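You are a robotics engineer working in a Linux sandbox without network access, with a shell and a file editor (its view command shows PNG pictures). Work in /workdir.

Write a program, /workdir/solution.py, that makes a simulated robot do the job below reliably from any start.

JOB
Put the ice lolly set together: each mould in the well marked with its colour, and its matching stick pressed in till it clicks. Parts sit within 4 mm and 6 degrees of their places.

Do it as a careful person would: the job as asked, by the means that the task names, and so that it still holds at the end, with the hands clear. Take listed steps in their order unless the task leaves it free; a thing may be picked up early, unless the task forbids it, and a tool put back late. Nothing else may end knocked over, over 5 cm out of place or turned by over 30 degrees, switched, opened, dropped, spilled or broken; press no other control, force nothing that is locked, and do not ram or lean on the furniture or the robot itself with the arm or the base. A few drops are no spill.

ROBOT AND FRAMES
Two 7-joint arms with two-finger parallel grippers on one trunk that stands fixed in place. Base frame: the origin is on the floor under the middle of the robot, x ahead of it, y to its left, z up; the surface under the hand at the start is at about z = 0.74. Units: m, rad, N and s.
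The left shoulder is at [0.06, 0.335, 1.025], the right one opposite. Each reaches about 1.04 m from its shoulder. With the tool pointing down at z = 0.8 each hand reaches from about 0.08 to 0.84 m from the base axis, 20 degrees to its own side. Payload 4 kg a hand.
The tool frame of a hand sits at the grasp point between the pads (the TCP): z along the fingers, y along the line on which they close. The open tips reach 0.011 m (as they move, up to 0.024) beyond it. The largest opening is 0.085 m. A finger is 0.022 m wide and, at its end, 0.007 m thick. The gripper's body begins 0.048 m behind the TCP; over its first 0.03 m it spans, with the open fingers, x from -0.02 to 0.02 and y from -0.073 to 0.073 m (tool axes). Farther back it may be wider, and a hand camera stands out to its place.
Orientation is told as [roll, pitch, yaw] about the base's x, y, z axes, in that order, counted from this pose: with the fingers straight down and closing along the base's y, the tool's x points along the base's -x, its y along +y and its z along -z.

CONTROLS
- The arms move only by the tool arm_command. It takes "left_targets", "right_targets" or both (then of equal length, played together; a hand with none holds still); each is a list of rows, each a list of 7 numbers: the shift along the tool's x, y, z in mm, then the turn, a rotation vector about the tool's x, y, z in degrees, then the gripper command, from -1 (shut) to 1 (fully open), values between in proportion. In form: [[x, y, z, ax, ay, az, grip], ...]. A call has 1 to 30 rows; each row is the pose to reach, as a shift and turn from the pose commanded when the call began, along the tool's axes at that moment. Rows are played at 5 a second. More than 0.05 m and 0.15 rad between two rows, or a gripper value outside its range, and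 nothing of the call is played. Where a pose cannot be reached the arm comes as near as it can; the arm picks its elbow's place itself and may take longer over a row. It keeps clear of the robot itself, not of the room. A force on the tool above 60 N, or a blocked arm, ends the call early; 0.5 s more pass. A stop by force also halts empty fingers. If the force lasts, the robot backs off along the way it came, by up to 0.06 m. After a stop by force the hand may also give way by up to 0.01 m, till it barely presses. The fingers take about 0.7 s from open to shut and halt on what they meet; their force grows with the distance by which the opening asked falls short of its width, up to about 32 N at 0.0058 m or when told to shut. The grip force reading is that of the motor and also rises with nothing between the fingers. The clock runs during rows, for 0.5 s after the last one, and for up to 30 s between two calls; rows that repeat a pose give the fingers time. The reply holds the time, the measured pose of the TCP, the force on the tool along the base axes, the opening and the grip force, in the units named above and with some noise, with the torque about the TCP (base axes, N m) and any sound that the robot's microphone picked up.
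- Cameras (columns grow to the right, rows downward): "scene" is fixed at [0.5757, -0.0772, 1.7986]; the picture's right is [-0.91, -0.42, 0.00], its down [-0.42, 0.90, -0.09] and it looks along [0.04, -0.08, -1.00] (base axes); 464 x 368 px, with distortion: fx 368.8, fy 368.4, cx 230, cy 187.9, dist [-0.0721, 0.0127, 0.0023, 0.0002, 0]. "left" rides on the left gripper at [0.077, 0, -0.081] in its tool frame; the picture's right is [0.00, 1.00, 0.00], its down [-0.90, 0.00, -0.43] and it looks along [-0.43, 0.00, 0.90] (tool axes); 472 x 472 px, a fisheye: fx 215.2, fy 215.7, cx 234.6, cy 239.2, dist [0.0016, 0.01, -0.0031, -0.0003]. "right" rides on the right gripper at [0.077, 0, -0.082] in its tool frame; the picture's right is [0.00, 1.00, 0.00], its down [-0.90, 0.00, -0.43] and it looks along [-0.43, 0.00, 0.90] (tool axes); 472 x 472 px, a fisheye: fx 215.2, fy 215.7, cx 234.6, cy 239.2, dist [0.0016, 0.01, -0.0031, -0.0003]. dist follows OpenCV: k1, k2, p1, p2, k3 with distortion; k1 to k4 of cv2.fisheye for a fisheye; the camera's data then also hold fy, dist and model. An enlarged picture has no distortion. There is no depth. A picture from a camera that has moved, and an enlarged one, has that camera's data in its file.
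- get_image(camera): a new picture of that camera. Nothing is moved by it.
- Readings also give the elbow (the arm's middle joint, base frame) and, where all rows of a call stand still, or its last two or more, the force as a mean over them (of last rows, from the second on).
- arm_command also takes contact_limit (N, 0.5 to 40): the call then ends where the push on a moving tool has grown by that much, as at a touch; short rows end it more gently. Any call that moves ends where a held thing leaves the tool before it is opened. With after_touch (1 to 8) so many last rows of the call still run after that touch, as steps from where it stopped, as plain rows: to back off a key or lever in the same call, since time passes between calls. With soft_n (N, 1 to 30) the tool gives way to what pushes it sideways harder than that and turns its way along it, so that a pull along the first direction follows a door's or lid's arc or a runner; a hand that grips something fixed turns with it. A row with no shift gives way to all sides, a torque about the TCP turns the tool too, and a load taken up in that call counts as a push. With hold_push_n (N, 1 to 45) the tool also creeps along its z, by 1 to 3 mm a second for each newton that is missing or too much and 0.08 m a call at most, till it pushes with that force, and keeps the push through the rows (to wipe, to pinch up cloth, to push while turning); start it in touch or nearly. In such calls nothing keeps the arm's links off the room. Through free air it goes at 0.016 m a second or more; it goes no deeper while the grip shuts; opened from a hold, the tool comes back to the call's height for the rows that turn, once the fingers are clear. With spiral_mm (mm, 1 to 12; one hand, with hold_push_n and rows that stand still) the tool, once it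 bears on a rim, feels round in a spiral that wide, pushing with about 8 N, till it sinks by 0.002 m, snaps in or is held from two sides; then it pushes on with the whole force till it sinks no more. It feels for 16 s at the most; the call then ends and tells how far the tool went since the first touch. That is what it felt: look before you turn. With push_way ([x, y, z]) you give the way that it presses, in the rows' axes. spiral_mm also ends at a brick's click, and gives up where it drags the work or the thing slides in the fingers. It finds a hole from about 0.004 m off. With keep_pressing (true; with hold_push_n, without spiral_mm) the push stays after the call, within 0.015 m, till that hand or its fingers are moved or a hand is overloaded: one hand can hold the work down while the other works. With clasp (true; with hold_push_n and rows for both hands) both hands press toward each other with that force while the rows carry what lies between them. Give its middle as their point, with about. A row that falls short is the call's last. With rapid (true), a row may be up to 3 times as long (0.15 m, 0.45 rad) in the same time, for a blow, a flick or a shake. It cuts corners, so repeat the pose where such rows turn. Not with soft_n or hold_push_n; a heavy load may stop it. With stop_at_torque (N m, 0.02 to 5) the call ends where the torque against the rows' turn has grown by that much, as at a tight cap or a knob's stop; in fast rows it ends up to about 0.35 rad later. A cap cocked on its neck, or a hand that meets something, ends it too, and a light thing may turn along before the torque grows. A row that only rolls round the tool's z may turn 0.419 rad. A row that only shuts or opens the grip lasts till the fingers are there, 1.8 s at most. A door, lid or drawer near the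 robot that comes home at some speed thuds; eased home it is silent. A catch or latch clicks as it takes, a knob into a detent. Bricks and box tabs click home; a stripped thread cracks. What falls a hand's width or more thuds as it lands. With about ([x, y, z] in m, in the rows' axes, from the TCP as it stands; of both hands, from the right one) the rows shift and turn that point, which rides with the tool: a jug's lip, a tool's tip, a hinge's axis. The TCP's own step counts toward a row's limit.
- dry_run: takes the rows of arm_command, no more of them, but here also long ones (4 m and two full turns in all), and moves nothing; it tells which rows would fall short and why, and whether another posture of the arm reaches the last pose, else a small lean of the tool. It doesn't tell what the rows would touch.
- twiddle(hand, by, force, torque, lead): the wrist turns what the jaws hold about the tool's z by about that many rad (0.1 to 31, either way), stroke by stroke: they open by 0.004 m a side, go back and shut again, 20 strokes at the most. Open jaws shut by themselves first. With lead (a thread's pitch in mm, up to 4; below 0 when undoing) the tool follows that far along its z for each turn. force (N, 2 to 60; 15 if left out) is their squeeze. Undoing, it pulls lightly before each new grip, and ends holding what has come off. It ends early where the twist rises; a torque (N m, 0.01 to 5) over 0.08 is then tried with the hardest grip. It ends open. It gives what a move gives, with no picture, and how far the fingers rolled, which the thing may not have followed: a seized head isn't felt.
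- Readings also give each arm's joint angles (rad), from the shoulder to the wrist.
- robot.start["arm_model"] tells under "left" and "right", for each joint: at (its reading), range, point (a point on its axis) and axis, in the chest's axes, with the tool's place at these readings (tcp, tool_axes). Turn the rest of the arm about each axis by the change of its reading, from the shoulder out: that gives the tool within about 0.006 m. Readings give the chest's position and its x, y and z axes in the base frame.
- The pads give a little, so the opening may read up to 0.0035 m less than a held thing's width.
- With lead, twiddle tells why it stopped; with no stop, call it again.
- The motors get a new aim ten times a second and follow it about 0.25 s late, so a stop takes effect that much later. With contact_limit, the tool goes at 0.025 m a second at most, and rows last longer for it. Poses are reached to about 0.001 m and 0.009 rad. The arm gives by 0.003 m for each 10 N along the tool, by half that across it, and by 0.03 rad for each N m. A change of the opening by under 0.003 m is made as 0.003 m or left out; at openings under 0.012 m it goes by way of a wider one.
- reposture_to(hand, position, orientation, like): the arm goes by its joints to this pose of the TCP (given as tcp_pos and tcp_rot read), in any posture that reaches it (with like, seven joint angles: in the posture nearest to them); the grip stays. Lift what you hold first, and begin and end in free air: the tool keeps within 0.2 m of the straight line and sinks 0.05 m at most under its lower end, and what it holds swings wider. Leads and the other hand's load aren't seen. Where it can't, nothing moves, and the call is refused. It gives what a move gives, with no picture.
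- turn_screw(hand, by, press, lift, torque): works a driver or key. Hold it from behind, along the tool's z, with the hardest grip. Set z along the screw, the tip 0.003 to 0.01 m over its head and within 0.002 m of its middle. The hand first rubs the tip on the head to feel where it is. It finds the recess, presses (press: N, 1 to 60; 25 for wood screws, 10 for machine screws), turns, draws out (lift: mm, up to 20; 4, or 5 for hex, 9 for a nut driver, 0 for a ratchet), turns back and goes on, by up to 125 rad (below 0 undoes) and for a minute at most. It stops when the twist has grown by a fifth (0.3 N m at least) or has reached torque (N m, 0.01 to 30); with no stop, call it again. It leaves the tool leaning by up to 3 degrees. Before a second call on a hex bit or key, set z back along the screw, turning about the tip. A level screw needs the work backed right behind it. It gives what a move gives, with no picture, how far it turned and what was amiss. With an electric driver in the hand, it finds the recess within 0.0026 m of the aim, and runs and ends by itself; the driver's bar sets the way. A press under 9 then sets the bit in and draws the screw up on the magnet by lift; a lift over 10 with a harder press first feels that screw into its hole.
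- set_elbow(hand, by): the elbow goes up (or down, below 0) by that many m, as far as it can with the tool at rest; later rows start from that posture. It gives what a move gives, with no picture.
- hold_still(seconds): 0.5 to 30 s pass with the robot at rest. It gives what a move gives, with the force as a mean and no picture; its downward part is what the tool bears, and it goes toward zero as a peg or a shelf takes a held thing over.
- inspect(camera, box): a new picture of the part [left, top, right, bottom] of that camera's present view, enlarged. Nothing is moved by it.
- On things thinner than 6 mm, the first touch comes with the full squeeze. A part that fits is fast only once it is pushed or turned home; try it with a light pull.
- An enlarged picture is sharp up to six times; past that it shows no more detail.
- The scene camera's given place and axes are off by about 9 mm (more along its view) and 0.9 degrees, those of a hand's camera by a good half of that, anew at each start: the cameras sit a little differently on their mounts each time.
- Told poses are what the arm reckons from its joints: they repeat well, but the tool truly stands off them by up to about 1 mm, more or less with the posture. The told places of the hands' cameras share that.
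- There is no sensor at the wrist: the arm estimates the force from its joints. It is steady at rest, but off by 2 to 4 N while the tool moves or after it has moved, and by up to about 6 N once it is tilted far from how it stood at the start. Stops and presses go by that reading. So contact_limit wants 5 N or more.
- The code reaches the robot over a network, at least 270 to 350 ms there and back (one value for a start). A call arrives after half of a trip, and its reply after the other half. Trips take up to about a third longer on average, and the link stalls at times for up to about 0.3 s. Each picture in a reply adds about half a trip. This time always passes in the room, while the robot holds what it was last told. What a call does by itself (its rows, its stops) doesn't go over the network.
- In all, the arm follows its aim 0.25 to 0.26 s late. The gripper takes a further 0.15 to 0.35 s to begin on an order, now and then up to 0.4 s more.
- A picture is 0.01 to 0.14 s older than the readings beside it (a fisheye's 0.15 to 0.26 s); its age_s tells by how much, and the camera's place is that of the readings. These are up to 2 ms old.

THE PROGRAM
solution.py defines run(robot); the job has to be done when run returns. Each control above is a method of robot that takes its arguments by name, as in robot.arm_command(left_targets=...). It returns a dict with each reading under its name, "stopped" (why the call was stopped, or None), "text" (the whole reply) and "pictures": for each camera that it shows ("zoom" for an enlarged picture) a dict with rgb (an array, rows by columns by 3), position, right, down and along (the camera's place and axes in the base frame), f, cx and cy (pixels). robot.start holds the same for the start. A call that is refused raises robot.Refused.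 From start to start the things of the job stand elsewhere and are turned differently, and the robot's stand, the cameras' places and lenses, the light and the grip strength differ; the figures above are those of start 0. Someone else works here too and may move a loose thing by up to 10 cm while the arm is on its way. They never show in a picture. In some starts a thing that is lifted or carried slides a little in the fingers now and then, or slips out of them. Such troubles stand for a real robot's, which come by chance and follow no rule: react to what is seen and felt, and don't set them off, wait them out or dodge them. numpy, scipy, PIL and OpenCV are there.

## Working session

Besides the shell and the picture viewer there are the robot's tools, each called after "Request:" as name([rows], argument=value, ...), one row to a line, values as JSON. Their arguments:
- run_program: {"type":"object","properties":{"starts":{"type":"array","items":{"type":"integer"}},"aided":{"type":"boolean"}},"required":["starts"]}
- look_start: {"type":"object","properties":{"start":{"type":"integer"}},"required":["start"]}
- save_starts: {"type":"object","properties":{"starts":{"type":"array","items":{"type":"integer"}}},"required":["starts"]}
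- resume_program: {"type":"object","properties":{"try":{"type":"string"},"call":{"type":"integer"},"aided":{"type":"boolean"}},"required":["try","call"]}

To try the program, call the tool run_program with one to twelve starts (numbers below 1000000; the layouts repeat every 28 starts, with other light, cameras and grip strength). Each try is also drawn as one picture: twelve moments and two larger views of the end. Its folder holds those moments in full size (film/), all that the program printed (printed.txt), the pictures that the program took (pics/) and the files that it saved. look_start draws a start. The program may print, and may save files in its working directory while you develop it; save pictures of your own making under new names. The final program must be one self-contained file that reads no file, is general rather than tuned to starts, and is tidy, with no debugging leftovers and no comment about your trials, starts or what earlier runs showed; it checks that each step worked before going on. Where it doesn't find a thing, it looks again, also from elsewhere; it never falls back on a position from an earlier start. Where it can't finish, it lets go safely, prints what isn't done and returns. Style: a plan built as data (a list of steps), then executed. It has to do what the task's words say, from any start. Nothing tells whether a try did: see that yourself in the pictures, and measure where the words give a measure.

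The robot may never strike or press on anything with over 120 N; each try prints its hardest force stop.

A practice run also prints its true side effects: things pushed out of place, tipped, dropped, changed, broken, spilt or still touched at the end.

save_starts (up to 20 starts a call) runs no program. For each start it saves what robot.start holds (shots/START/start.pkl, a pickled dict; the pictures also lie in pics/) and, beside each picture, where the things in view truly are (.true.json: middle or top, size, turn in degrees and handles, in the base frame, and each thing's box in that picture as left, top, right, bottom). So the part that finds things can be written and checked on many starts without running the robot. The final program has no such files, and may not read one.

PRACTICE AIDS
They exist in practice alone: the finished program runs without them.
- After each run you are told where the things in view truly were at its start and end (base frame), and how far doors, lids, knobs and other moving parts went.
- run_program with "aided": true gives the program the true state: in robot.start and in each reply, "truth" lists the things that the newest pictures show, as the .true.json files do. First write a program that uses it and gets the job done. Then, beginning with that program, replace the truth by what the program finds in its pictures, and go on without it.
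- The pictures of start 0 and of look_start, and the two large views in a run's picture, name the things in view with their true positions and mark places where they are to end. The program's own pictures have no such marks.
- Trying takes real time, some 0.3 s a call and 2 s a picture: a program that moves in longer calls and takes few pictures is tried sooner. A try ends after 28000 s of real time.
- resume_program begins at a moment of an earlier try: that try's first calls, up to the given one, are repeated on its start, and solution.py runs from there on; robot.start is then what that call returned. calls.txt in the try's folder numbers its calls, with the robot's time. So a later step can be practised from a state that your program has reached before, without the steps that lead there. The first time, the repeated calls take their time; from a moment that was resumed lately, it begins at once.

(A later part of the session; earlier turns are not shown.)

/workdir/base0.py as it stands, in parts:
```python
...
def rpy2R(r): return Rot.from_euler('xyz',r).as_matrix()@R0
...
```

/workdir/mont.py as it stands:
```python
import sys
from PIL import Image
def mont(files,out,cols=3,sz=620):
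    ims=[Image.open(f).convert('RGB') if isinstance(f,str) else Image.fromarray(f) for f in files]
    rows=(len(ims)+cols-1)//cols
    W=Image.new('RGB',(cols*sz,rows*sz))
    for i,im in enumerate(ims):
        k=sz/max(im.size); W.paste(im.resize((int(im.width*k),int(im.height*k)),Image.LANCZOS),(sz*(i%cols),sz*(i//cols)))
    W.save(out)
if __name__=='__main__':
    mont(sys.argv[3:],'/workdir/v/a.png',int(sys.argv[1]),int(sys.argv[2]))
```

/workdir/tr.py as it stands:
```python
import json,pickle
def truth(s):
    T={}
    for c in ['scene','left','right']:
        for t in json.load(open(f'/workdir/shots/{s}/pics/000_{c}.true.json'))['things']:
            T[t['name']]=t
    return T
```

View /workdir/v/a.png

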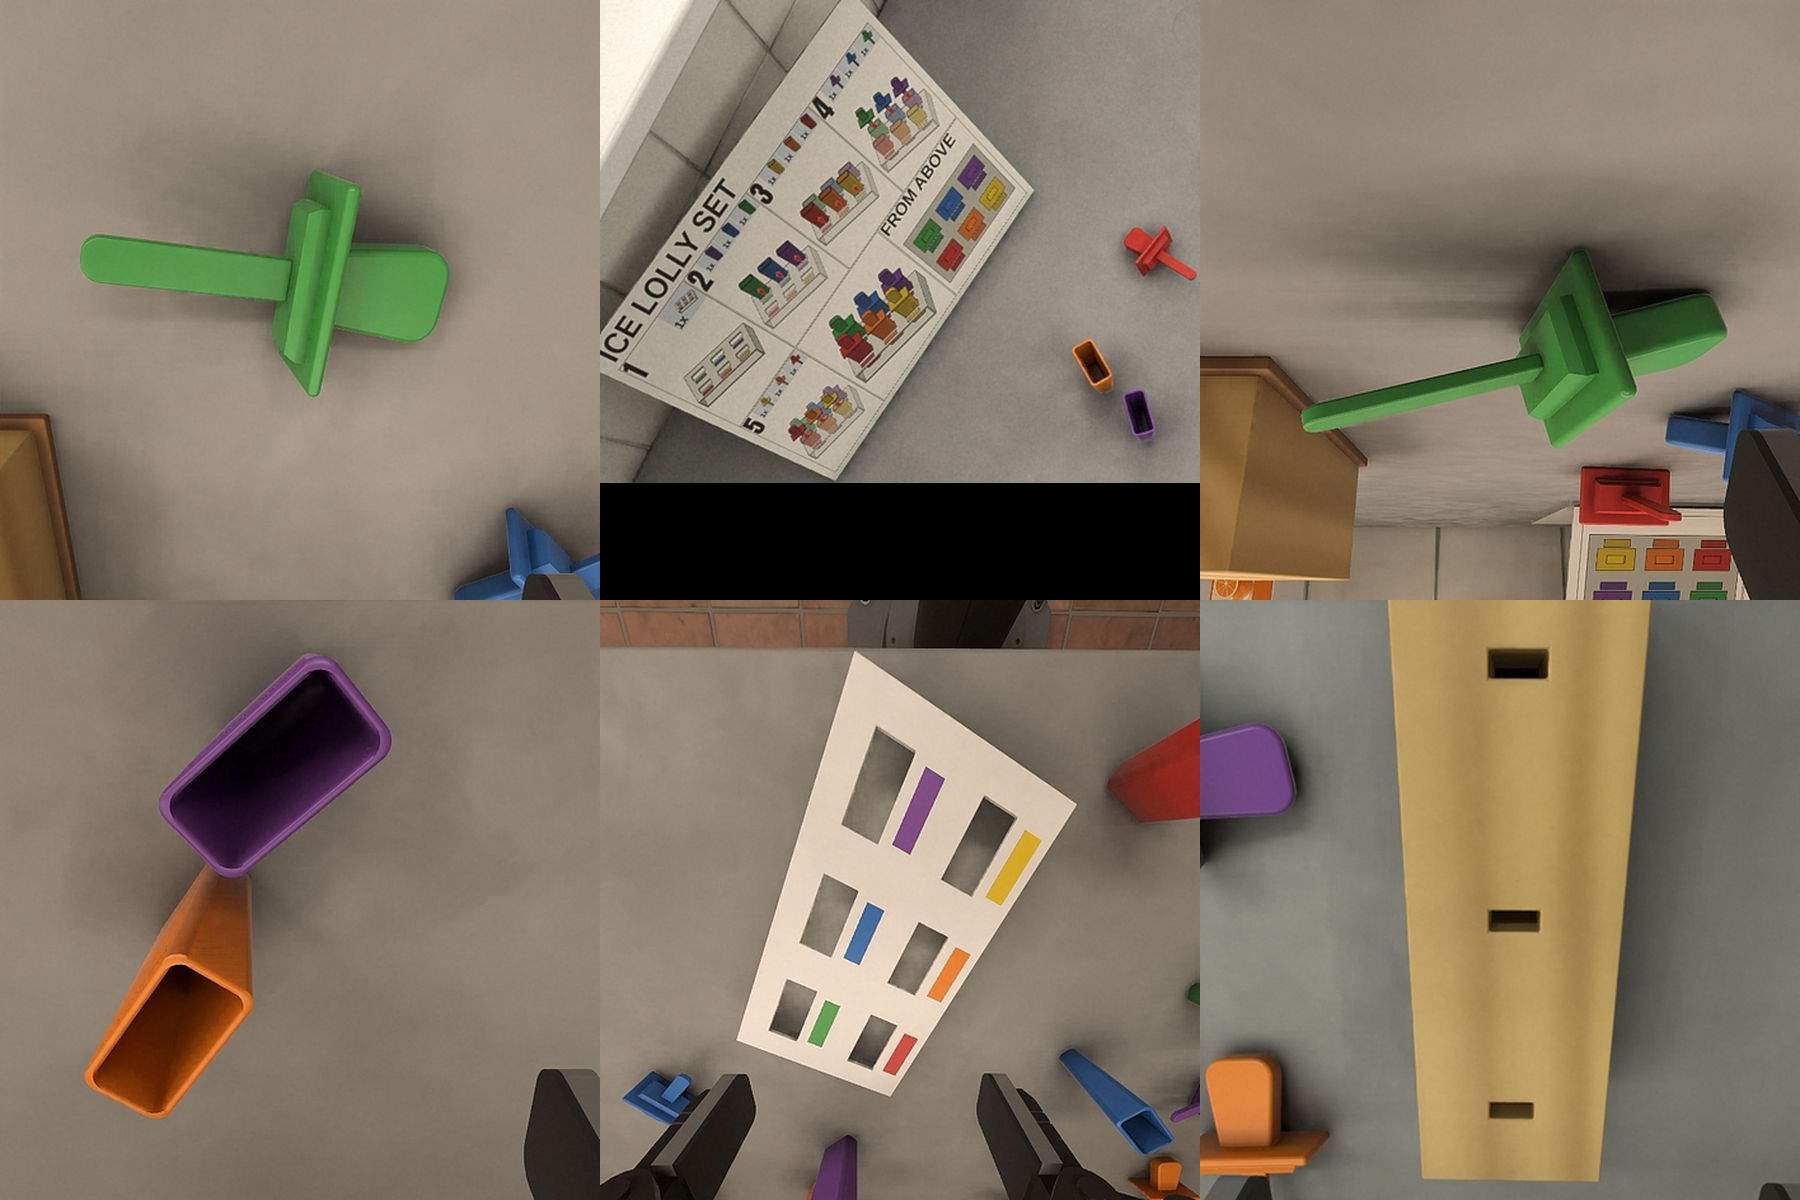

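```bash
cd /workdir; python3 -c "
from tr import *
import numpy as np
S={'L':np.array([.06,.335,1.025]),'R':np.array([.06,-.335,1.025])}
for s in range(28):
    T=truth(s)['lolly stand']; c=np.array(T['centre']); a=np.radians(T['yaw']); ex=np.array([np.cos(a),np.sin(a),0]); ey=np.array([-ex[1],ex[0],0])
    out=[]
    for j in (-1,1):
      for i in (-1,0,1):
        p=c+ex*.072*i+ey*(.03*j+.008); p[2]=0.855
        v=min(np.linalg.norm(p+[0,0,.31]-S[h]) for h in S)
        def dd(th,sg,h): return np.linalg.norm(p+.31*(np.array([0,0,np.cos(th)])+sg*np.sin(th)*ey)-S[h])
        o=min(dd(np.radians(50),j,h) for h in S); x=min(dd(np.radians(50),-j,h) for h in S)
        out.append('%2d/%2d/%2d'%(v*100,o*100,x*100))
    print(s,'%.2f %.2f %4d'%(c[0],c[1],T['yaw']),'  '.join(out))
"
```

```text
0 0.47 -0.16  154 52/65/38  48/58/31  44/50/25  48/36/64  43/29/58  39/22/51
1 0.54 -0.15  -89 54/33/74  51/28/72  49/25/70  59/80/37  57/78/33  55/76/30
2 0.68 0.01   13 64/60/51  71/68/57  77/75/64  63/48/60  68/55/67  74/62/74
3 0.72 -0.34   -4 60/63/64  67/69/71  74/76/77  61/66/61  68/73/68  75/79/75
4 0.71 -0.16 -175 76/74/74  69/67/67  62/61/60  75/75/76  68/68/70  61/61/64
5 0.61 -0.11  -99 62/45/81  58/39/78  55/34/75  67/86/48  63/83/43  60/81/38
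6 0.69 -0.13   87 68/89/44  70/91/47  73/93/51  62/38/84  64/42/85  67/46/88
7 0.60 -0.14  -89 59/38/80  56/33/78  55/30/76  65/85/43  62/83/39  60/82/36
8 0.56 -0.09  -89 58/39/78  55/33/75  52/29/73  63/83/43  60/81/38  58/79/34
9 0.55 -0.27  -21 44/36/58  50/43/62  56/50/68  47/61/36  53/67/43  59/72/50
10 0.57 -0.18  -90 55/34/76  53/29/74  51/26/73  61/81/38  58/80/35  57/79/32
11 0.56 0.01  179 66/58/58  60/51/51  54/43/44  66/57/59  60/50/52  54/43/45
12 0.62 -0.20  -81 58/33/80  57/32/79  57/32/79  64/86/39  63/85/38  63/85/37
13 0.47 -0.37 -110 43/22/63  41/17/61  39/14/61  48/69/26  46/67/22  45/67/19
14 0.67 -0.17  -76 62/38/85  62/37/84  62/37/84  68/91/43  68/90/43  68/90/43
15 0.77 -0.04   82 77/97/55  80/100/59  81/103/57  71/50/92  75/55/94  75/52/97
16 0.42 -0.18  -23 35/20/47  40/27/54  45/34/60  40/46/22  44/53/28  49/61/35
17 0.47 -0.10 -169 56/46/52  50/40/45  43/34/38  55/53/49  48/46/43  41/39/39
18 0.60 -0.25 -137 61/52/74  55/45/69  49/38/65  64/78/53  58/74/46  53/70/39
19 0.42 -0.11 -120 50/30/61  44/34/56  38/31/51  52/65/36  46/60/37  41/56/30
20 0.56 -0.23   -2 45/44/54  52/51/60  59/58/66  47/52/43  54/58/50  60/65/57
21 0.67 -0.17   29 58/67/54  64/73/59  71/79/63  56/50/64  63/54/70  70/58/76
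22 0.61 -0.12   94 60/82/35  62/83/38  64/85/42  54/30/76  56/33/77  59/37/79
23 0.50 -0.22  164 54/66/46  48/59/39  43/52/31  51/46/63  45/39/58  39/32/53
24 0.67 -0.09 -157 73/59/76  66/53/69  59/48/62  74/77/63  67/71/57  60/64/53
25 0.59 -0.09  -84 61/39/81  58/35/79  56/32/78  66/86/44  64/85/40  62/84/37
26 0.70 -0.09  -34 64/44/73  68/50/80  73/56/87  69/75/49  73/82/54  77/89/59
27 0.65 -0.07  -11 59/47/59  65/54/66  71/61/73  63/58/49  68/66/56  74/73/63
```

```bash
cd /workdir; python3 -c "
import pickle,numpy as np
np.set_printoptions(precision=4,suppress=True)
from scipy.spatial.transform import Rotation as Rot
for s in (0,5):
  d=pickle.load(open(f'shots/{s}/start.pkl','rb'))
  for h in ('left','right'):
    m=d['arm_model'][h]; P=np.array(m['point']); A=np.array(m['axis']); A/=np.linalg.norm(A,axis=1)[:,None]; t=np.array(m['tcp']); R=np.array(m['tool_axes']).T
    for i in range(7):
        Q=Rot.from_rotvec(-A[i]*m['at'][i]).as_matrix()
        P[i+1:]=(P[i+1:]-P[i])@Q.T+P[i]; A[i+1:]=A[i+1:]@Q.T; t=Q@(t-P[i])+P[i]; R=Q@R
    print(h); print(np.c_[P,A]); print(t,R.ravel())
L=pickle.load(open('runs/003_start0/log.pkl','rb'))
d=pickle.load(open(f'shots/0/start.pkl','rb'))
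for tag,h,box,last,o in L:
    if h=='scene' or box: continue
    m=d['arm_model'][h]; P=np.array(m['point']); A=np.array(m['axis']); A/=np.linalg.norm(A,axis=1)[:,None]; t=np.array(m['tcp']); R=np.array(m['tool_axes']).T
    q=last[h+'_joint angles']
    for i in range(7):
        Q=Rot.from_rotvec(A[i]*(q[i]-m['at'][i])).as_matrix()
        P[i+1:]=(P[i+1:]-P[i])@Q.T+P[i]; A[i+1:]=A[i+1:]@Q.T; t=Q@(t-P[i])+P[i]; R=Q@R
    print(t+last['chest position']-last[h+'_tcp_pos'], o['taken'])
    from base0 import *
    pc=o['pictures'][h]; Rc=np.array([pc['right'],pc['down'],pc['along']]).T; Rt=rpy2R(last[h+'_tcp_rot'])
    print(Rt.T@(pc['position']-last[h+'_tcp_pos']), (Rt.T@Rc).ravel())
"
```

```text
left
[[ 0.06    0.33   -0.1284  0.      0.     -1.    ]
 [ 0.06    0.3354 -0.      0.0001  1.      0.    ]
 [ 0.06    0.3417  0.2104 -0.     -0.      1.    ]
 [ 0.06    0.3354  0.4208  0.      1.     -0.    ]
 [ 0.06    0.329   0.6292 -0.0001  0.0001  1.    ]
 [ 0.06    0.3288  0.7352 -0.0001  1.     -0.0001]
 [ 0.06    0.3286  0.9027 -0.      0.0001  1.    ]]
[0.0601 0.3287 1.0447] [-1.      0.0001 -0.     -0.0001 -1.      0.0001 -0.      0.0001  1.    ]
right
[[ 0.06   -0.33   -0.1284  0.      0.      1.    ]
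 [ 0.06   -0.3354  0.      0.0001  1.      0.    ]
 [ 0.06   -0.3418  0.2104  0.      0.     -1.    ]
 [ 0.0601 -0.3354  0.4208  0.0001  1.      0.    ]
 [ 0.0601 -0.329   0.6292 -0.0001  0.     -1.    ]
 [ 0.0601 -0.3288  0.7351  0.      1.      0.    ]
 [ 0.0601 -0.3287  0.9025 -0.0001  0.     -1.    ]]
[ 0.06   -0.3286  1.0446] [-1.      0.      0.0001 -0.     -1.     -0.      0.0001 -0.      1.    ]
left
[[ 0.06    0.33   -0.1284  0.      0.     -1.    ]
 [ 0.06    0.3354 -0.      0.0001  1.      0.    ]
 [ 0.06    0.3418  0.2104 -0.0001  0.      1.    ]
 [ 0.06    0.3354  0.4208 -0.      1.     -0.    ]
 [ 0.06    0.329   0.6292 -0.0001  0.      1.    ]
 [ 0.06    0.3288  0.7352  0.0001  1.      0.    ]
 [ 0.06    0.3287  0.9026 -0.0001  0.      1.    ]]
[0.0599 0.3287 1.0447] [-1.     -0.0002 -0.0001  0.0002 -1.      0.     -0.0001  0.      1.    ]
right
[[ 0.06   -0.33   -0.1284  0.      0.      1.    ]
 [ 0.0599 -0.3354  0.      0.      1.      0.    ]
 [ 0.06   -0.3417  0.2104  0.0001  0.     -1.    ]
 [ 0.06   -0.3354  0.4208  0.      1.      0.0001]
 [ 0.06   -0.329   0.6292  0.0002  0.0001 -1.    ]
 [ 0.06   -0.3289  0.7351 -0.0001  1.      0.    ]
 [ 0.0599 -0.3286  0.9026  0.0002  0.     -1.    ]]
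[ 0.0598 -0.3287  1.0446] [-1.      0.     -0.0002 -0.     -1.     -0.     -0.0002 -0.      1.    ]
[-0.0005 -0.0002 -0.0004] 
[ 0.0767  0.0006 -0.0817] [ 0.0014 -0.9017 -0.4325  1.      0.0019 -0.0007  0.0015 -0.4325  0.9017]
[0.0004 0.0004 0.0003] 
[ 0.0764  0.0005 -0.0809] [ 0.001  -0.9021 -0.4316  1.      0.      0.0022 -0.0019 -0.4316  0.9021]
[-0.0005 -0.0002 -0.0002] 
[ 0.0763 -0.0001 -0.0814] [ 0.0001 -0.9013 -0.4332  1.     -0.0002  0.0004 -0.0004 -0.4332  0.9013]
[-0.0006 -0.0003 -0.0003] 
[ 0.0763  0.0003 -0.0815] [ 0.0024 -0.9025 -0.4306  1.      0.0023  0.0005  0.0005 -0.4306  0.9025]
[-0.0003 -0.0011 -0.0002] 
[ 0.0769  0.0003 -0.081 ] [ 0.0015 -0.9015 -0.4329  1.      0.0014  0.0005  0.0002 -0.4329  0.9015]
```

```bash
mkdir -p /workdir/src; cd /workdir; cat > src/a_head.py <<'E'
import itertools
from dataclasses import dataclass, field

import cv2
import numpy as np
from scipy.optimize import least_squares
from scipy.spatial.transform import Rotation

HANDS = ("left", "right")
X, Y, Z = np.eye(3)
TOOL_DOWN = np.diag([-1.0, 1.0, -1.0])


# ---------------------------------------------------------------- rigid motions

def turn(vector):
    return Rotation.from_rotvec(vector).as_matrix()


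def turn_vector(matrix):
    return Rotation.from_matrix(matrix).as_rotvec()


def frame(position=(0, 0, 0), axes=None):
    pose = np.eye(4)
    pose[:3, 3] = position
    if axes is not None:
        pose[:3, :3] = axes
    return pose


def nudge(vector):
    """A small motion: three shifts, then a rotation vector."""
    return frame(vector[:3], turn(vector[3:6]))


def inverse(pose):
    axes = pose[:3, :3].T
    return frame(-axes @ pose[:3, 3], axes)


def carry(pose, points):
    return np.asarray(points) @ pose[:3, :3].T + pose[:3, 3]


def shifted(pose, vector):
    return frame(vector) @ pose


def gap(a, b):
    """Distance and angle between two poses."""
    cosine = (np.sum(a[:3, :3] * b[:3, :3]) - 1) / 2
    return np.linalg.norm(a[:3, 3] - b[:3, 3]), np.arccos(np.clip(cosine, -1, 1))


def between(a, b, share):
    spin = turn(share * turn_vector(b[:3, :3] @ a[:3, :3].T))
    return frame(a[:3, 3] + share * (b[:3, 3] - a[:3, 3]), spin @ a[:3, :3])


def unit(vector):
    return vector / np.maximum(np.linalg.norm(vector, axis=-1, keepdims=True), 1e-12)


def heading(pose):
    return np.arctan2(pose[1, 0], pose[0, 0])


def wrap(angle):
    return (angle + np.pi) % (2 * np.pi) - np.pi


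def many_turns(axis, angles):
    """Rotation matrices about one unit axis, for an array of angles."""
    cross = np.cross(np.eye(3), axis)
    sine, cosine = np.sin(angles)[..., None, None], np.cos(angles)[..., None, None]
    return np.eye(3) + sine * cross + (1 - cosine) * (cross @ cross)


E
cat > src/b_kin.py <<'E'
# ---------------------------------------------------------------- arm kinematics

class Arm:
    """Forward and inverse kinematics of one arm, for many postures at once."""

    def __init__(self, model, chest):
        points = np.array(model["point"], float) + chest
        axes = unit(np.array(model["axis"], float))
        tool = frame(np.array(model["tcp"]) + chest, np.array(model["tool_axes"], float).T)
        for i, angle in enumerate(model["at"]):
            back = turn(-angle * axes[i])
            points[i + 1:] = (points[i + 1:] - points[i]) @ back.T + points[i]
            axes[i + 1:] = axes[i + 1:] @ back.T
            tool = frame(points[i] - back @ points[i], back) @ tool
        tool[:3, :3] = turn(turn_vector(tool[:3, :3]))
        self.points, self.axes, self.tool = points, axes, tool
        self.low, self.high = np.array(model["range"], float).T
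        self.signs = np.sign(axes.sum(axis=1))
        self.shoulder = points[1]
        self.upper = np.linalg.norm(points[3] - points[1])
        self.fore = np.linalg.norm(points[5] - points[3])
        self.hand = np.linalg.norm(tool[:3, 3] - points[5])

    def forward(self, q):
        """Tool poses, joint points and joint axes for postures q (n by 7)."""
        q = np.atleast_2d(q)
        spin, shift = np.tile(np.eye(3), (len(q), 1, 1)), np.zeros((len(q), 3))
        points, axes = np.empty((len(q), 7, 3)), np.empty((len(q), 7, 3))
        for i in range(7):
            points[:, i] = spin @ self.points[i] + shift
            axes[:, i] = spin @ self.axes[i]
            spin = spin @ many_turns(self.axes[i], q[:, i])
            shift = points[:, i] - spin @ self.points[i]
        tools = np.tile(np.eye(4), (len(q), 1, 1))
        tools[:, :3, :3] = spin @ self.tool[:3, :3]
        tools[:, :3, 3] = spin @ self.tool[:3, 3] + shift
        return tools, points, axes

    def refine(self, q, goals, rounds=6):
        """Damped Newton steps from postures q to tool poses; also tells which arrived."""
        q = np.array(np.atleast_2d(q), float)
        goals = np.broadcast_to(goals, (len(q), 4, 4))
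        for round_ in range(rounds + 1):
            tools, points, axes = self.forward(q)
            error = np.c_[goals[:, :3, 3] - tools[:, :3, 3],
                          turn_vector(goals[:, :3, :3] @ tools[:, :3, :3].transpose(0, 2, 1))]
            if round_ == rounds or np.abs(error).max() < 1e-4:
                return q, np.abs(error).max(axis=1) < 1e-3
            jacobian = np.concatenate([np.cross(axes, tools[:, None, :3, 3] - points), axes], axis=2)
            square = jacobian.transpose(0, 2, 1) @ jacobian + 1e-5 * np.eye(6)
            step = (jacobian @ np.linalg.solve(square, error[..., None]))[..., 0]
            q += step / np.maximum(1, np.abs(step).max(axis=1, keepdims=True) / 0.4)

    def solve(self, goals, swivels):
        """Near postures (goals by swivels by 7) for an ideal arm; swivel 0 has the elbow on top."""
        reach = goals[:, :3, 3] - self.hand * goals[:, :3, 2] - self.shoulder
        span = np.linalg.norm(reach, axis=1)
        ahead = reach / span[:, None]
        side = unit(np.cross(Z, ahead))
        up = np.cross(ahead, side)
        bend = np.arccos(np.clip((span ** 2 - self.upper ** 2 - self.fore ** 2)
                                 / (2 * self.upper * self.fore), -1, 1))
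        lift = np.arctan2(self.fore * np.sin(bend), self.upper + self.fore * np.cos(bend))[:, None, None]
        out = np.cos(swivels)[:, None] * up[:, None] + np.sin(swivels)[:, None] * side[:, None]
        along = np.cos(lift) * ahead[:, None] + np.sin(lift) * out
        hinge = np.cross(out, ahead[:, None])
        upper = np.stack([np.cross(hinge, along), hinge, along], axis=-1)
        fore = upper @ many_turns(Y, bend)[:, None]
        wrist = fore.transpose(0, 1, 3, 2) @ (goals[:, :3, :3] @ self.tool[:3, :3].T)[:, None]

        def three_angles(m):
            return [np.arctan2(m[..., 1, 2], m[..., 0, 2]), np.arccos(np.clip(m[..., 2, 2], -1, 1)),
                    np.arctan2(m[..., 2, 1], -m[..., 2, 0])]

        bends = np.broadcast_to(bend[:, None], upper.shape[:2])
        return np.stack(three_angles(upper) + [bends] + three_angles(wrist), axis=-1) * self.signs

    def slack(self, q):
        """How far each posture is from the nearest joint end."""
        return np.minimum(q - self.low, self.high - q).min(axis=-1)


E
cat > src/x_dev.py <<'E'
import pickle, time
def rpy2R(r): return Rotation.from_euler('xyz',r).as_matrix()@TOOL_DOWN
def R2rpy(R): return Rotation.from_matrix(R@TOOL_DOWN).as_euler('xyz')
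class B:
    def __init__(s,robot):
        s.r=robot; s.last=dict(robot.start); s.grip={'left':1,'right':1}; s.log=[]
        s.arm={h:Arm(robot.start['arm_model'][h],np.array(robot.start['chest position'])) for h in HANDS} if 'arm_model' in robot.start else None
    def up(s,o):
        s.last.update(o); return o
    def pose(s,h): return frame(s.last[h+'_tcp_pos'],rpy2R(s.last[h+'_tcp_rot']))
    def q(s,h): return np.array(s.last[h+'_joint angles'])
    def brief(s,h,o,tag=''):
        print(tag,'t',o['t'],o[h+'_tcp_pos'],o[h+'_tcp_rot'],'F',o[h+'_force'],'w',o[h+'_width'],o[h+'_finger_force'],'q',o[h+'_joint angles'],o['stopped'],{k:v for k,v in o.items() if not k.startswith(('left_','right_','chest','left joints','right joints')) and k not in('t','text','stopped','truth','pictures')})
    def go(s,h,T,grip=None,step=0.04,astep=0.13,hold=1,**kw):
        if grip is not None: s.grip[h]=grip
        while True:
            D=inverse(s.pose(h))@T; d=D[:3,3]; w=turn_vector(D[:3,:3])
            n=int(max(1,np.ceil(np.linalg.norm(d)/step),np.ceil(np.linalg.norm(w)/astep)))
            rows=[[*(d*1000*k/n),*np.degrees(w*k/n),s.grip[h]] for k in range(1,min(n,30-hold)+1)]
            rows+=[rows[-1]]*hold
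            o=s.up(s.r.arm_command(**{h+'_targets':[[float(v) for v in r] for r in rows]},**kw))
            if n<=30-hold or o['stopped']: return o
    def rel(s,h,rows,**kw):
        s.grip[h]=rows[-1][6]
        return s.up(s.r.arm_command(**{h+'_targets':[[float(v) for v in r] for r in rows]},**kw))
    def ik(s,h,T):
        A=s.arm[h]; sw=np.linspace(-1.2,1.2,13); q=A.solve(T[None],sw)[0]; q,ok=A.refine(q,T)
        c=0.3*np.abs(sw-(0.4 if h=='left' else -0.4))+3*np.maximum(0,0.4-A.slack(q))+100*(~ok)+100*(A.slack(q)<0.03)+2*np.maximum(0,0.5-np.abs(q[:,5]))
        return q[np.argmin(c)] if c.min()<50 else None
    def jump(s,h,T):
        q=s.ik(h,T)
        if q is None: print('no ik'); return None
        t0=s.last['t']; q0=s.q(h)
        try: o=s.up(s.r.reposture_to(hand=h,position=T[:3,3].tolist(),orientation=R2rpy(T[:3,:3]).tolist(),like=q.tolist()))
        except s.r.Refused as e: print('refused',e); return None
        print('jump dq %.2f'%np.abs(q-q0).max(),'dt %.1f'%(o['t']-t0),'qerr',np.round(s.q(h)-q,2),'err',np.round(gap(s.pose(h),T),4),o['stopped'])
        return o
    def pic(s,h,box=None,tag=''):
        o=s.r.get_image(camera=h) if box is None else s.r.inspect(camera=h,box=[int(v) for v in box])
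        s.up(o); s.log.append((tag,h,box,dict(s.last),o)); return o
    def zoomat(s,h,p,r,tag=''):
        c=s.r.start['pictures'][h] if 'arm_model' in s.r.start else dict(f=215.2,cx=234.6,cy=239.2)
        C=s.pose(h)@CAM; v=carry(inverse(C),p); th=np.arctan2(np.hypot(v[0],v[1]),v[2]); uv=c['f']*th*unit(v[:2])+[c['cx'],c['cy']]
        k=c['f']*r/np.linalg.norm(v)
        return s.pic(h,np.clip([uv[0]-k,uv[1]-k,uv[0]+k,uv[1]+k],0,471),tag)
    def save(s): pickle.dump(s.log,open('log.pkl','wb'))
CAM=frame([0.0767,0,-0.0813],np.array([[0,1,0],[-0.9018,0,-0.4322],[-0.4322,0,0.9018]]).T)
def lookpose(p,d,yaw,tilt):
    R=turn(Z*yaw)@turn(Y*tilt)@TOOL_DOWN
    return frame(np.array(p)-R@(CAM[:3,3]+d*CAM[:3,2]),R)
def tru(o,n):
    for t in o['truth']:
        if t['name']==n: return t
E
cat src/a_head.py src/b_kin.py src/x_dev.py > solution.py; cat >> solution.py <<'E'
def run(robot):
    b=B(robot); h='right'
    for name,p,d,r in [('stand',[0.467,-0.156,0.78],0.30,0.14),('stick',[0.516,-0.467,0.76],0.22,0.065),('mould',[0.713,-0.201,0.785],0.24,0.06)]:
        for yaw,tilt in [(0,0.3),(0,-0.3),(-1.2,0.0),(-1.8,0.5),(-2.6,-0.2),(-3.3,0.3),(-4.4,0)]:
            T=lookpose(p,d,yaw,tilt)
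            if T[2,3]<0.87: T[2,3]=0.87
            if b.jump(h,T):
                b.pic(h,tag=name); b.zoomat(h,p,r,name)
    b.save()
E
```

```text
(no output)
```

Request:
run_program(starts=[0])

```text
start 0: the program ran to its end; ended at 108 s after 57 calls; force stops 0; side effects: none; picture: runs/004_start0/film.png
truly, at the start (base frame, m): lolly stand middle [0.467, -0.156, 0.76], turned 154.0 degrees; red lolly mould middle [0.377, 0.015, 0.782], turned 57.0 degrees; orange lolly mould middle [0.784, -0.23, 0.782], turned 145.0 degrees; yellow lolly mould middle [0.684, -0.009, 0.782], turned 162.0 degrees; green lolly mould middle [0.517, 0.14, 0.782], turned -79.0 degrees; blue lolly mould middle [0.597, 0.041, 0.782], turned 44.0 degrees; purple lolly mould middle [0.713, -0.201, 0.782], turned -49.0 degrees; red lolly stick middle [0.777, -0.39, 0.76], turned 77.0 degrees; orange lolly stick middle [0.784, 0.192, 0.76], turned -88.0 degrees; yellow lolly stick middle [0.822, 0.02, 0.76], turned 164.0 degrees; green lolly stick middle [0.516, -0.467, 0.76], turned 170.0 degrees; blue lolly stick middle [0.62, -0.358, 0.76], turned 45.0 degrees; purple lolly stick middle [0.63, 0.175, 0.76], turned -173.0 degrees; stick holder middle [0.66, 0.3, 0.772], turned -90.0 degrees
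truly, at the end (base frame, m): lolly stand middle [0.467, -0.156, 0.76], turned 154.0 degrees; red lolly mould middle [0.377, 0.015, 0.782], turned 57.0 degrees; orange lolly mould middle [0.784, -0.23, 0.782], turned 145.0 degrees; yellow lolly mould middle [0.684, -0.009, 0.782], turned 162.0 degrees; green lolly mould middle [0.517, 0.14, 0.782], turned -79.0 degrees; blue lolly mould middle [0.597, 0.041, 0.782], turned 44.0 degrees; purple lolly mould middle [0.713, -0.201, 0.782], turned -49.0 degrees; red lolly stick middle [0.777, -0.39, 0.76], turned 77.0 degrees; orange lolly stick middle [0.784, 0.192, 0.76], turned -88.0 degrees; yellow lolly stick middle [0.822, 0.02, 0.76], turned 164.0 degrees; green lolly stick middle [0.516, -0.467, 0.76], turned 170.0 degrees; blue lolly stick middle [0.62, -0.358, 0.76], turned 45.0 degrees; purple lolly stick middle [0.63, 0.175, 0.76], turned -173.0 degrees; leaflet middle [1.079, -0.21, 0.873], turned -98.0 degrees; stick holder middle [0.66, -0.58, 0.772], turned -90.0 degrees; stick holder middle [0.66, 0.3, 0.772], turned -90.0 degrees
jump dq 0.47 dt 2.0 qerr [-0.01  0.   -0.02  0.    0.01 -0.   -0.01] err [0.0007 0.0025] None
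jump dq 0.88 dt 4.4 qerr [ 0.   -0.01  0.01  0.   -0.01 -0.01  0.01] err [0.0005 0.0031] None
jump dq 0.66 dt 3.7 qerr [ 0.   -0.01  0.01  0.   -0.   -0.01 -0.  ] err [0.0004 0.005 ] None
jump dq 0.78 dt 3.9 qerr [ 0.   -0.    0.01  0.   -0.01 -0.    0.01] err [0.0004 0.004 ] None
jump dq 1.43 dt 6.0 qerr [ 0.02 -0.01  0.04  0.01 -0.03 -0.01  0.02] err [0.0004 0.0032] None
jump dq 1.18 dt 5.2 qerr [ 0.02 -0.02  0.04 -0.   -0.03 -0.01  0.03] err [0.0006 0.0027] None
jump dq 0.64 dt 3.6 qerr [ 0.04 -0.02  0.07  0.   -0.04 -0.01  0.03] err [0.0003 0.0052] None
jump dq 1.26 dt 5.1 qerr [ 0.01  0.    0.01  0.   -0.01 -0.    0.  ] err [0.0007 0.0037] None
jump dq 5.26 dt 17.0 qerr [ 0.   -0.    0.01  0.    0.01 -0.   -0.01] err [0.0006 0.0045] None
jump dq 0.81 dt 4.2 qerr [ 0.   -0.    0.01 -0.   -0.    0.    0.  ] err [0.0006 0.0022] None
jump dq 0.56 dt 3.6 qerr [-0.    0.   -0.01  0.    0.   -0.   -0.  ] err [0.0002 0.0044] None
jump dq 1.58 dt 6.4 qerr [ 0.   -0.    0.01  0.   -0.   -0.    0.01] err [0.0004 0.0051] None
jump dq 0.89 dt 4.5 qerr [ 0.03 -0.02  0.05  0.01 -0.04 -0.03  0.04] err [0.0004 0.0048] None
jump dq 0.82 dt 4.2 qerr [ 0.03 -0.02  0.05  0.01 -0.04 -0.02  0.03] err [0.0004 0.0036] None
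no ik
jump dq 3.70 dt 12.5 qerr [-0.01  0.01 -0.02  0.    0.02  0.   -0.02] err [0.0003 0.0047] None
jump dq 0.84 dt 4.7 qerr [ 0.   -0.    0.01  0.01 -0.01 -0.01  0.  ] err [0.0002 0.003 ] None
jump dq 0.48 dt 3.3 qerr [-0.    0.   -0.01  0.    0.01 -0.   -0.01] err [0.0003 0.0029] None
no ik
jump dq 2.18 dt 8.1 qerr [-0.   -0.    0.   -0.   -0.01 -0.    0.01] err [0.0003 0.0042] None
jump dq 0.76 dt 4.2 qerr [-0.   -0.   -0.01  0.02  0.01 -0.01 -0.01] err [0.0006 0.0042] None
```

```bash
cd /workdir; stat -c '%y %n' solution.py runs/004_start0/log.pkl; python3 mont.py 7 270 runs/004_start0/pics/*zoom.png
```

```text
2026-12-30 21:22:14.075709870 +0000 solution.py
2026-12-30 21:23:24.965452222 +0000 runs/004_start0/log.pkl
```

View /workdir/v/a.png

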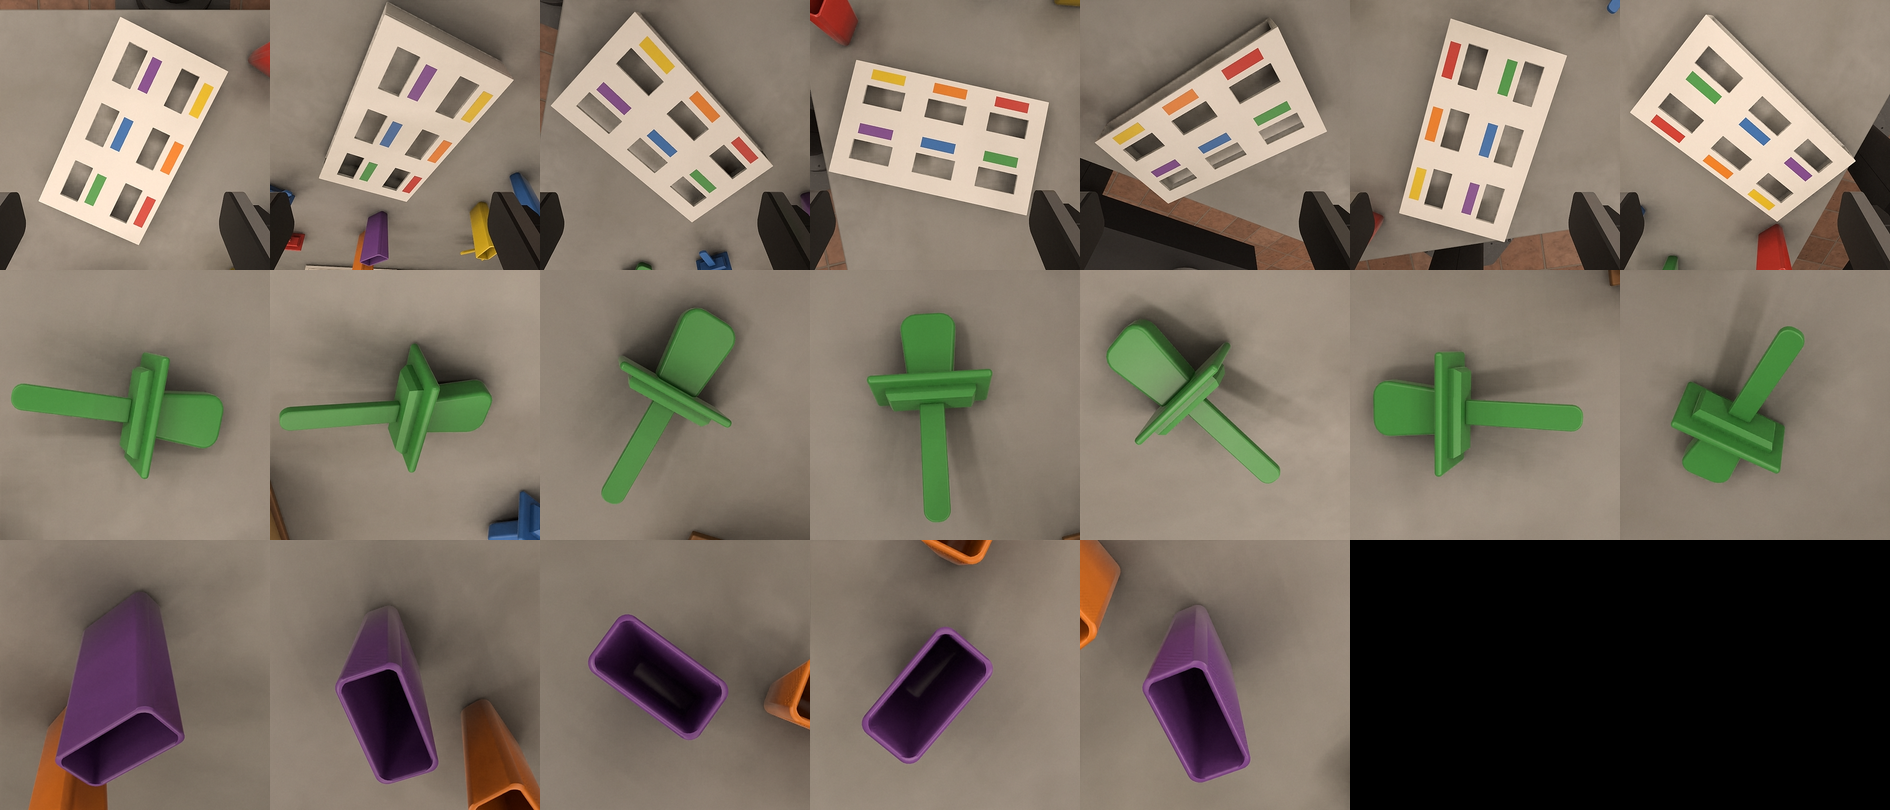

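```bash
cd /workdir
cat > col.py <<'E'
import pickle,json,numpy as np,cv2
import matplotlib; matplotlib.use('Agg'); import matplotlib.pyplot as plt
fig,ax=plt.subplots(2,1,figsize=(18,12))
for s in range(28):
    d=pickle.load(open(f'shots/{s}/start.pkl','rb'))
    for c in ['scene','left','right']:
        im=cv2.GaussianBlur(d['pictures'][c]['rgb'].astype(np.float32),(0,0),0.7)
        mid=im[120:260,120:350].reshape(-1,3); g=np.median(mid/mid.mean(1,keepdims=True).clip(1),0); L=np.median(mid.mean(1))
        if s<8: print(s,c,g.round(2),L.round())
        im=im/g; hsv=cv2.cvtColor(im/255,cv2.COLOR_RGB2HSV)
        for t in json.load(open(f'shots/{s}/pics/000_{c}.true.json'))['things']:
            if 'box' not in t or t['name'] in('lolly stand','leaflet'): continue
            x0,y0,x1,y1=np.clip(t['box'],0,500); p=hsv[y0:y1,x0:x1].reshape(-1,3); p=p[(p[:,1]>0.25)&(p[:,2]>0.12)]
            if len(p)<80: continue
            p=p[p[:,1]>np.percentile(p[:,1],40)]
            k=t['name'].split()[0]; k={'stick':'k','yellow':'gold'}.get(k,k)
            h=(p[:,0]+30)%360-30
            ax[0].plot(np.median(h),np.median(p[:,1]),'.' if 'mould' in t['name'] else 'x',color=k)
            p=p[np.random.randint(len(p),size=15)]; ax[1].plot((p[:,0]+30)%360-30,p[:,1],'.',color=k,ms=2)
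for a in ax: a.set_xticks(range(-30,330,10)); a.grid()
plt.tight_layout(); plt.savefig('v/a.png',dpi=90)
E
python3 col.py
```

```text
Traceback (most recent call last):
  File "/workdir/col.py", line 2, in <module>
    import matplotlib; matplotlib.use('Agg'); import matplotlib.pyplot as plt
    ^^^^^^^^^^^^^^^^^
ModuleNotFoundError: No module named 'matplotlib'
```

View /workdir/v/a.png

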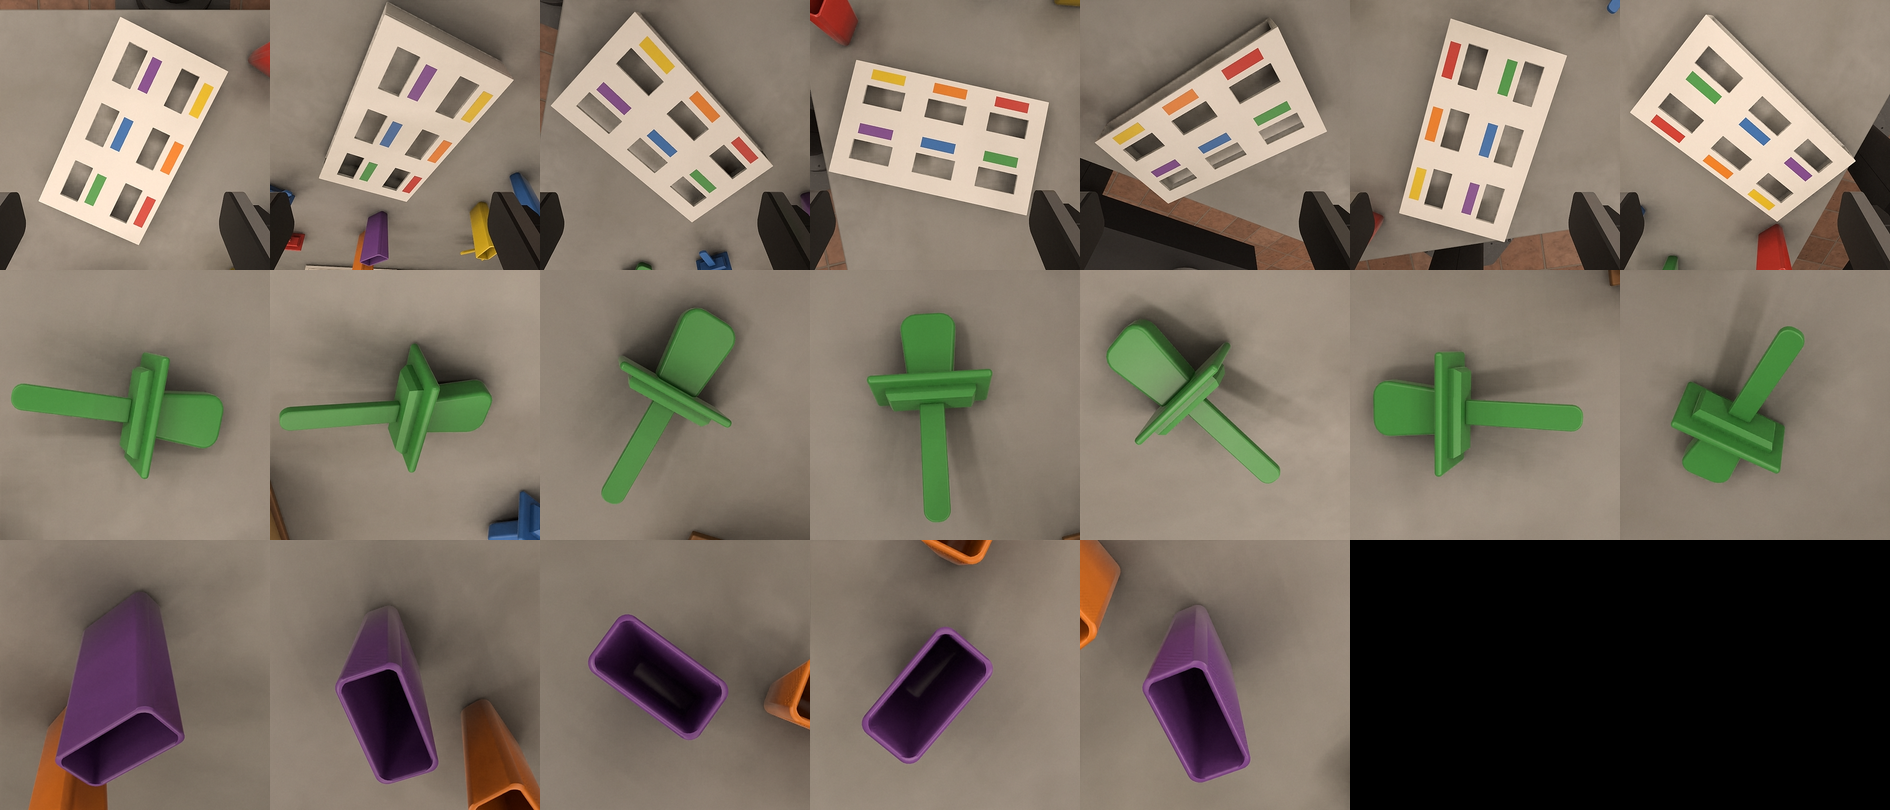

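```bash
cd /workdir; cat > col.py <<'E'
import pickle,json,numpy as np,cv2
W=np.full((520,1500,3),255,np.uint8)
C={'red':(0,0,255),'orange':(0,130,255),'yellow':(0,200,200),'green':(0,160,0),'blue':(255,0,0),'purple':(160,0,160),'stick':(0,0,0)}
P=lambda h,s:(int((h+30)*4.4),int(500-s*500))
for h in range(-30,330,10): cv2.line(W,P(h,0),P(h,1),(220,220,220)); cv2.putText(W,str(h),(P(h,0)[0]-8,515),0,0.35,(0,0,0))
for s in range(10): cv2.line(W,P(-30,s/10),P(330,s/10),(220,220,220))
for s in range(28):
    d=pickle.load(open(f'shots/{s}/start.pkl','rb'))
    for c in ['scene','left','right']:
        im=cv2.GaussianBlur(d['pictures'][c]['rgb'].astype(np.float32),(0,0),0.7)
        mid=im[120:260,120:350].reshape(-1,3); g=np.median(mid/mid.mean(1,keepdims=True).clip(1),0); L=np.median(mid.mean(1))
        if s<4: print(s,c,g.round(2),L.round())
        im=im/g; hsv=cv2.cvtColor(im/255,cv2.COLOR_RGB2HSV)
        for t in json.load(open(f'shots/{s}/pics/000_{c}.true.json'))['things']:
            if 'box' not in t or t['name'] in('lolly stand','leaflet'): continue
            x0,y0,x1,y1=np.clip(t['box'],0,500); p=hsv[y0:y1,x0:x1].reshape(-1,3); p=p[(p[:,1]>0.25)&(p[:,2]>0.12)]
            if len(p)<80: continue
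            p=p[p[:,1]>np.percentile(p[:,1],40)]
            k=t['name'].split()[0]
            for a in p[np.random.randint(len(p),size=15)]: cv2.circle(W,P((a[0]+30)%360-30,a[1]),1,C[k],-1)
cv2.imwrite('v/a.png',W)
E
python3 col.py
```

```text
0 scene [1.05 1.01 0.94] 135.0
0 left [1.02 1.02 0.95] 154.0
0 right [1.1 1.  0.9] 133.0
1 scene [1. 1. 1.] 107.0
1 left [1.   1.01 0.99] 103.0
1 right [1.02 1.01 0.97] 112.0
2 scene [1.03 1.02 0.94] 103.0
2 left [1.06 1.02 0.92] 115.0
2 right [1.04 1.02 0.94] 121.0
3 scene [1.05 1.02 0.92] 114.0
3 left [1.03 1.03 0.94] 107.0
3 right [1.06 1.03 0.91] 100.0
```

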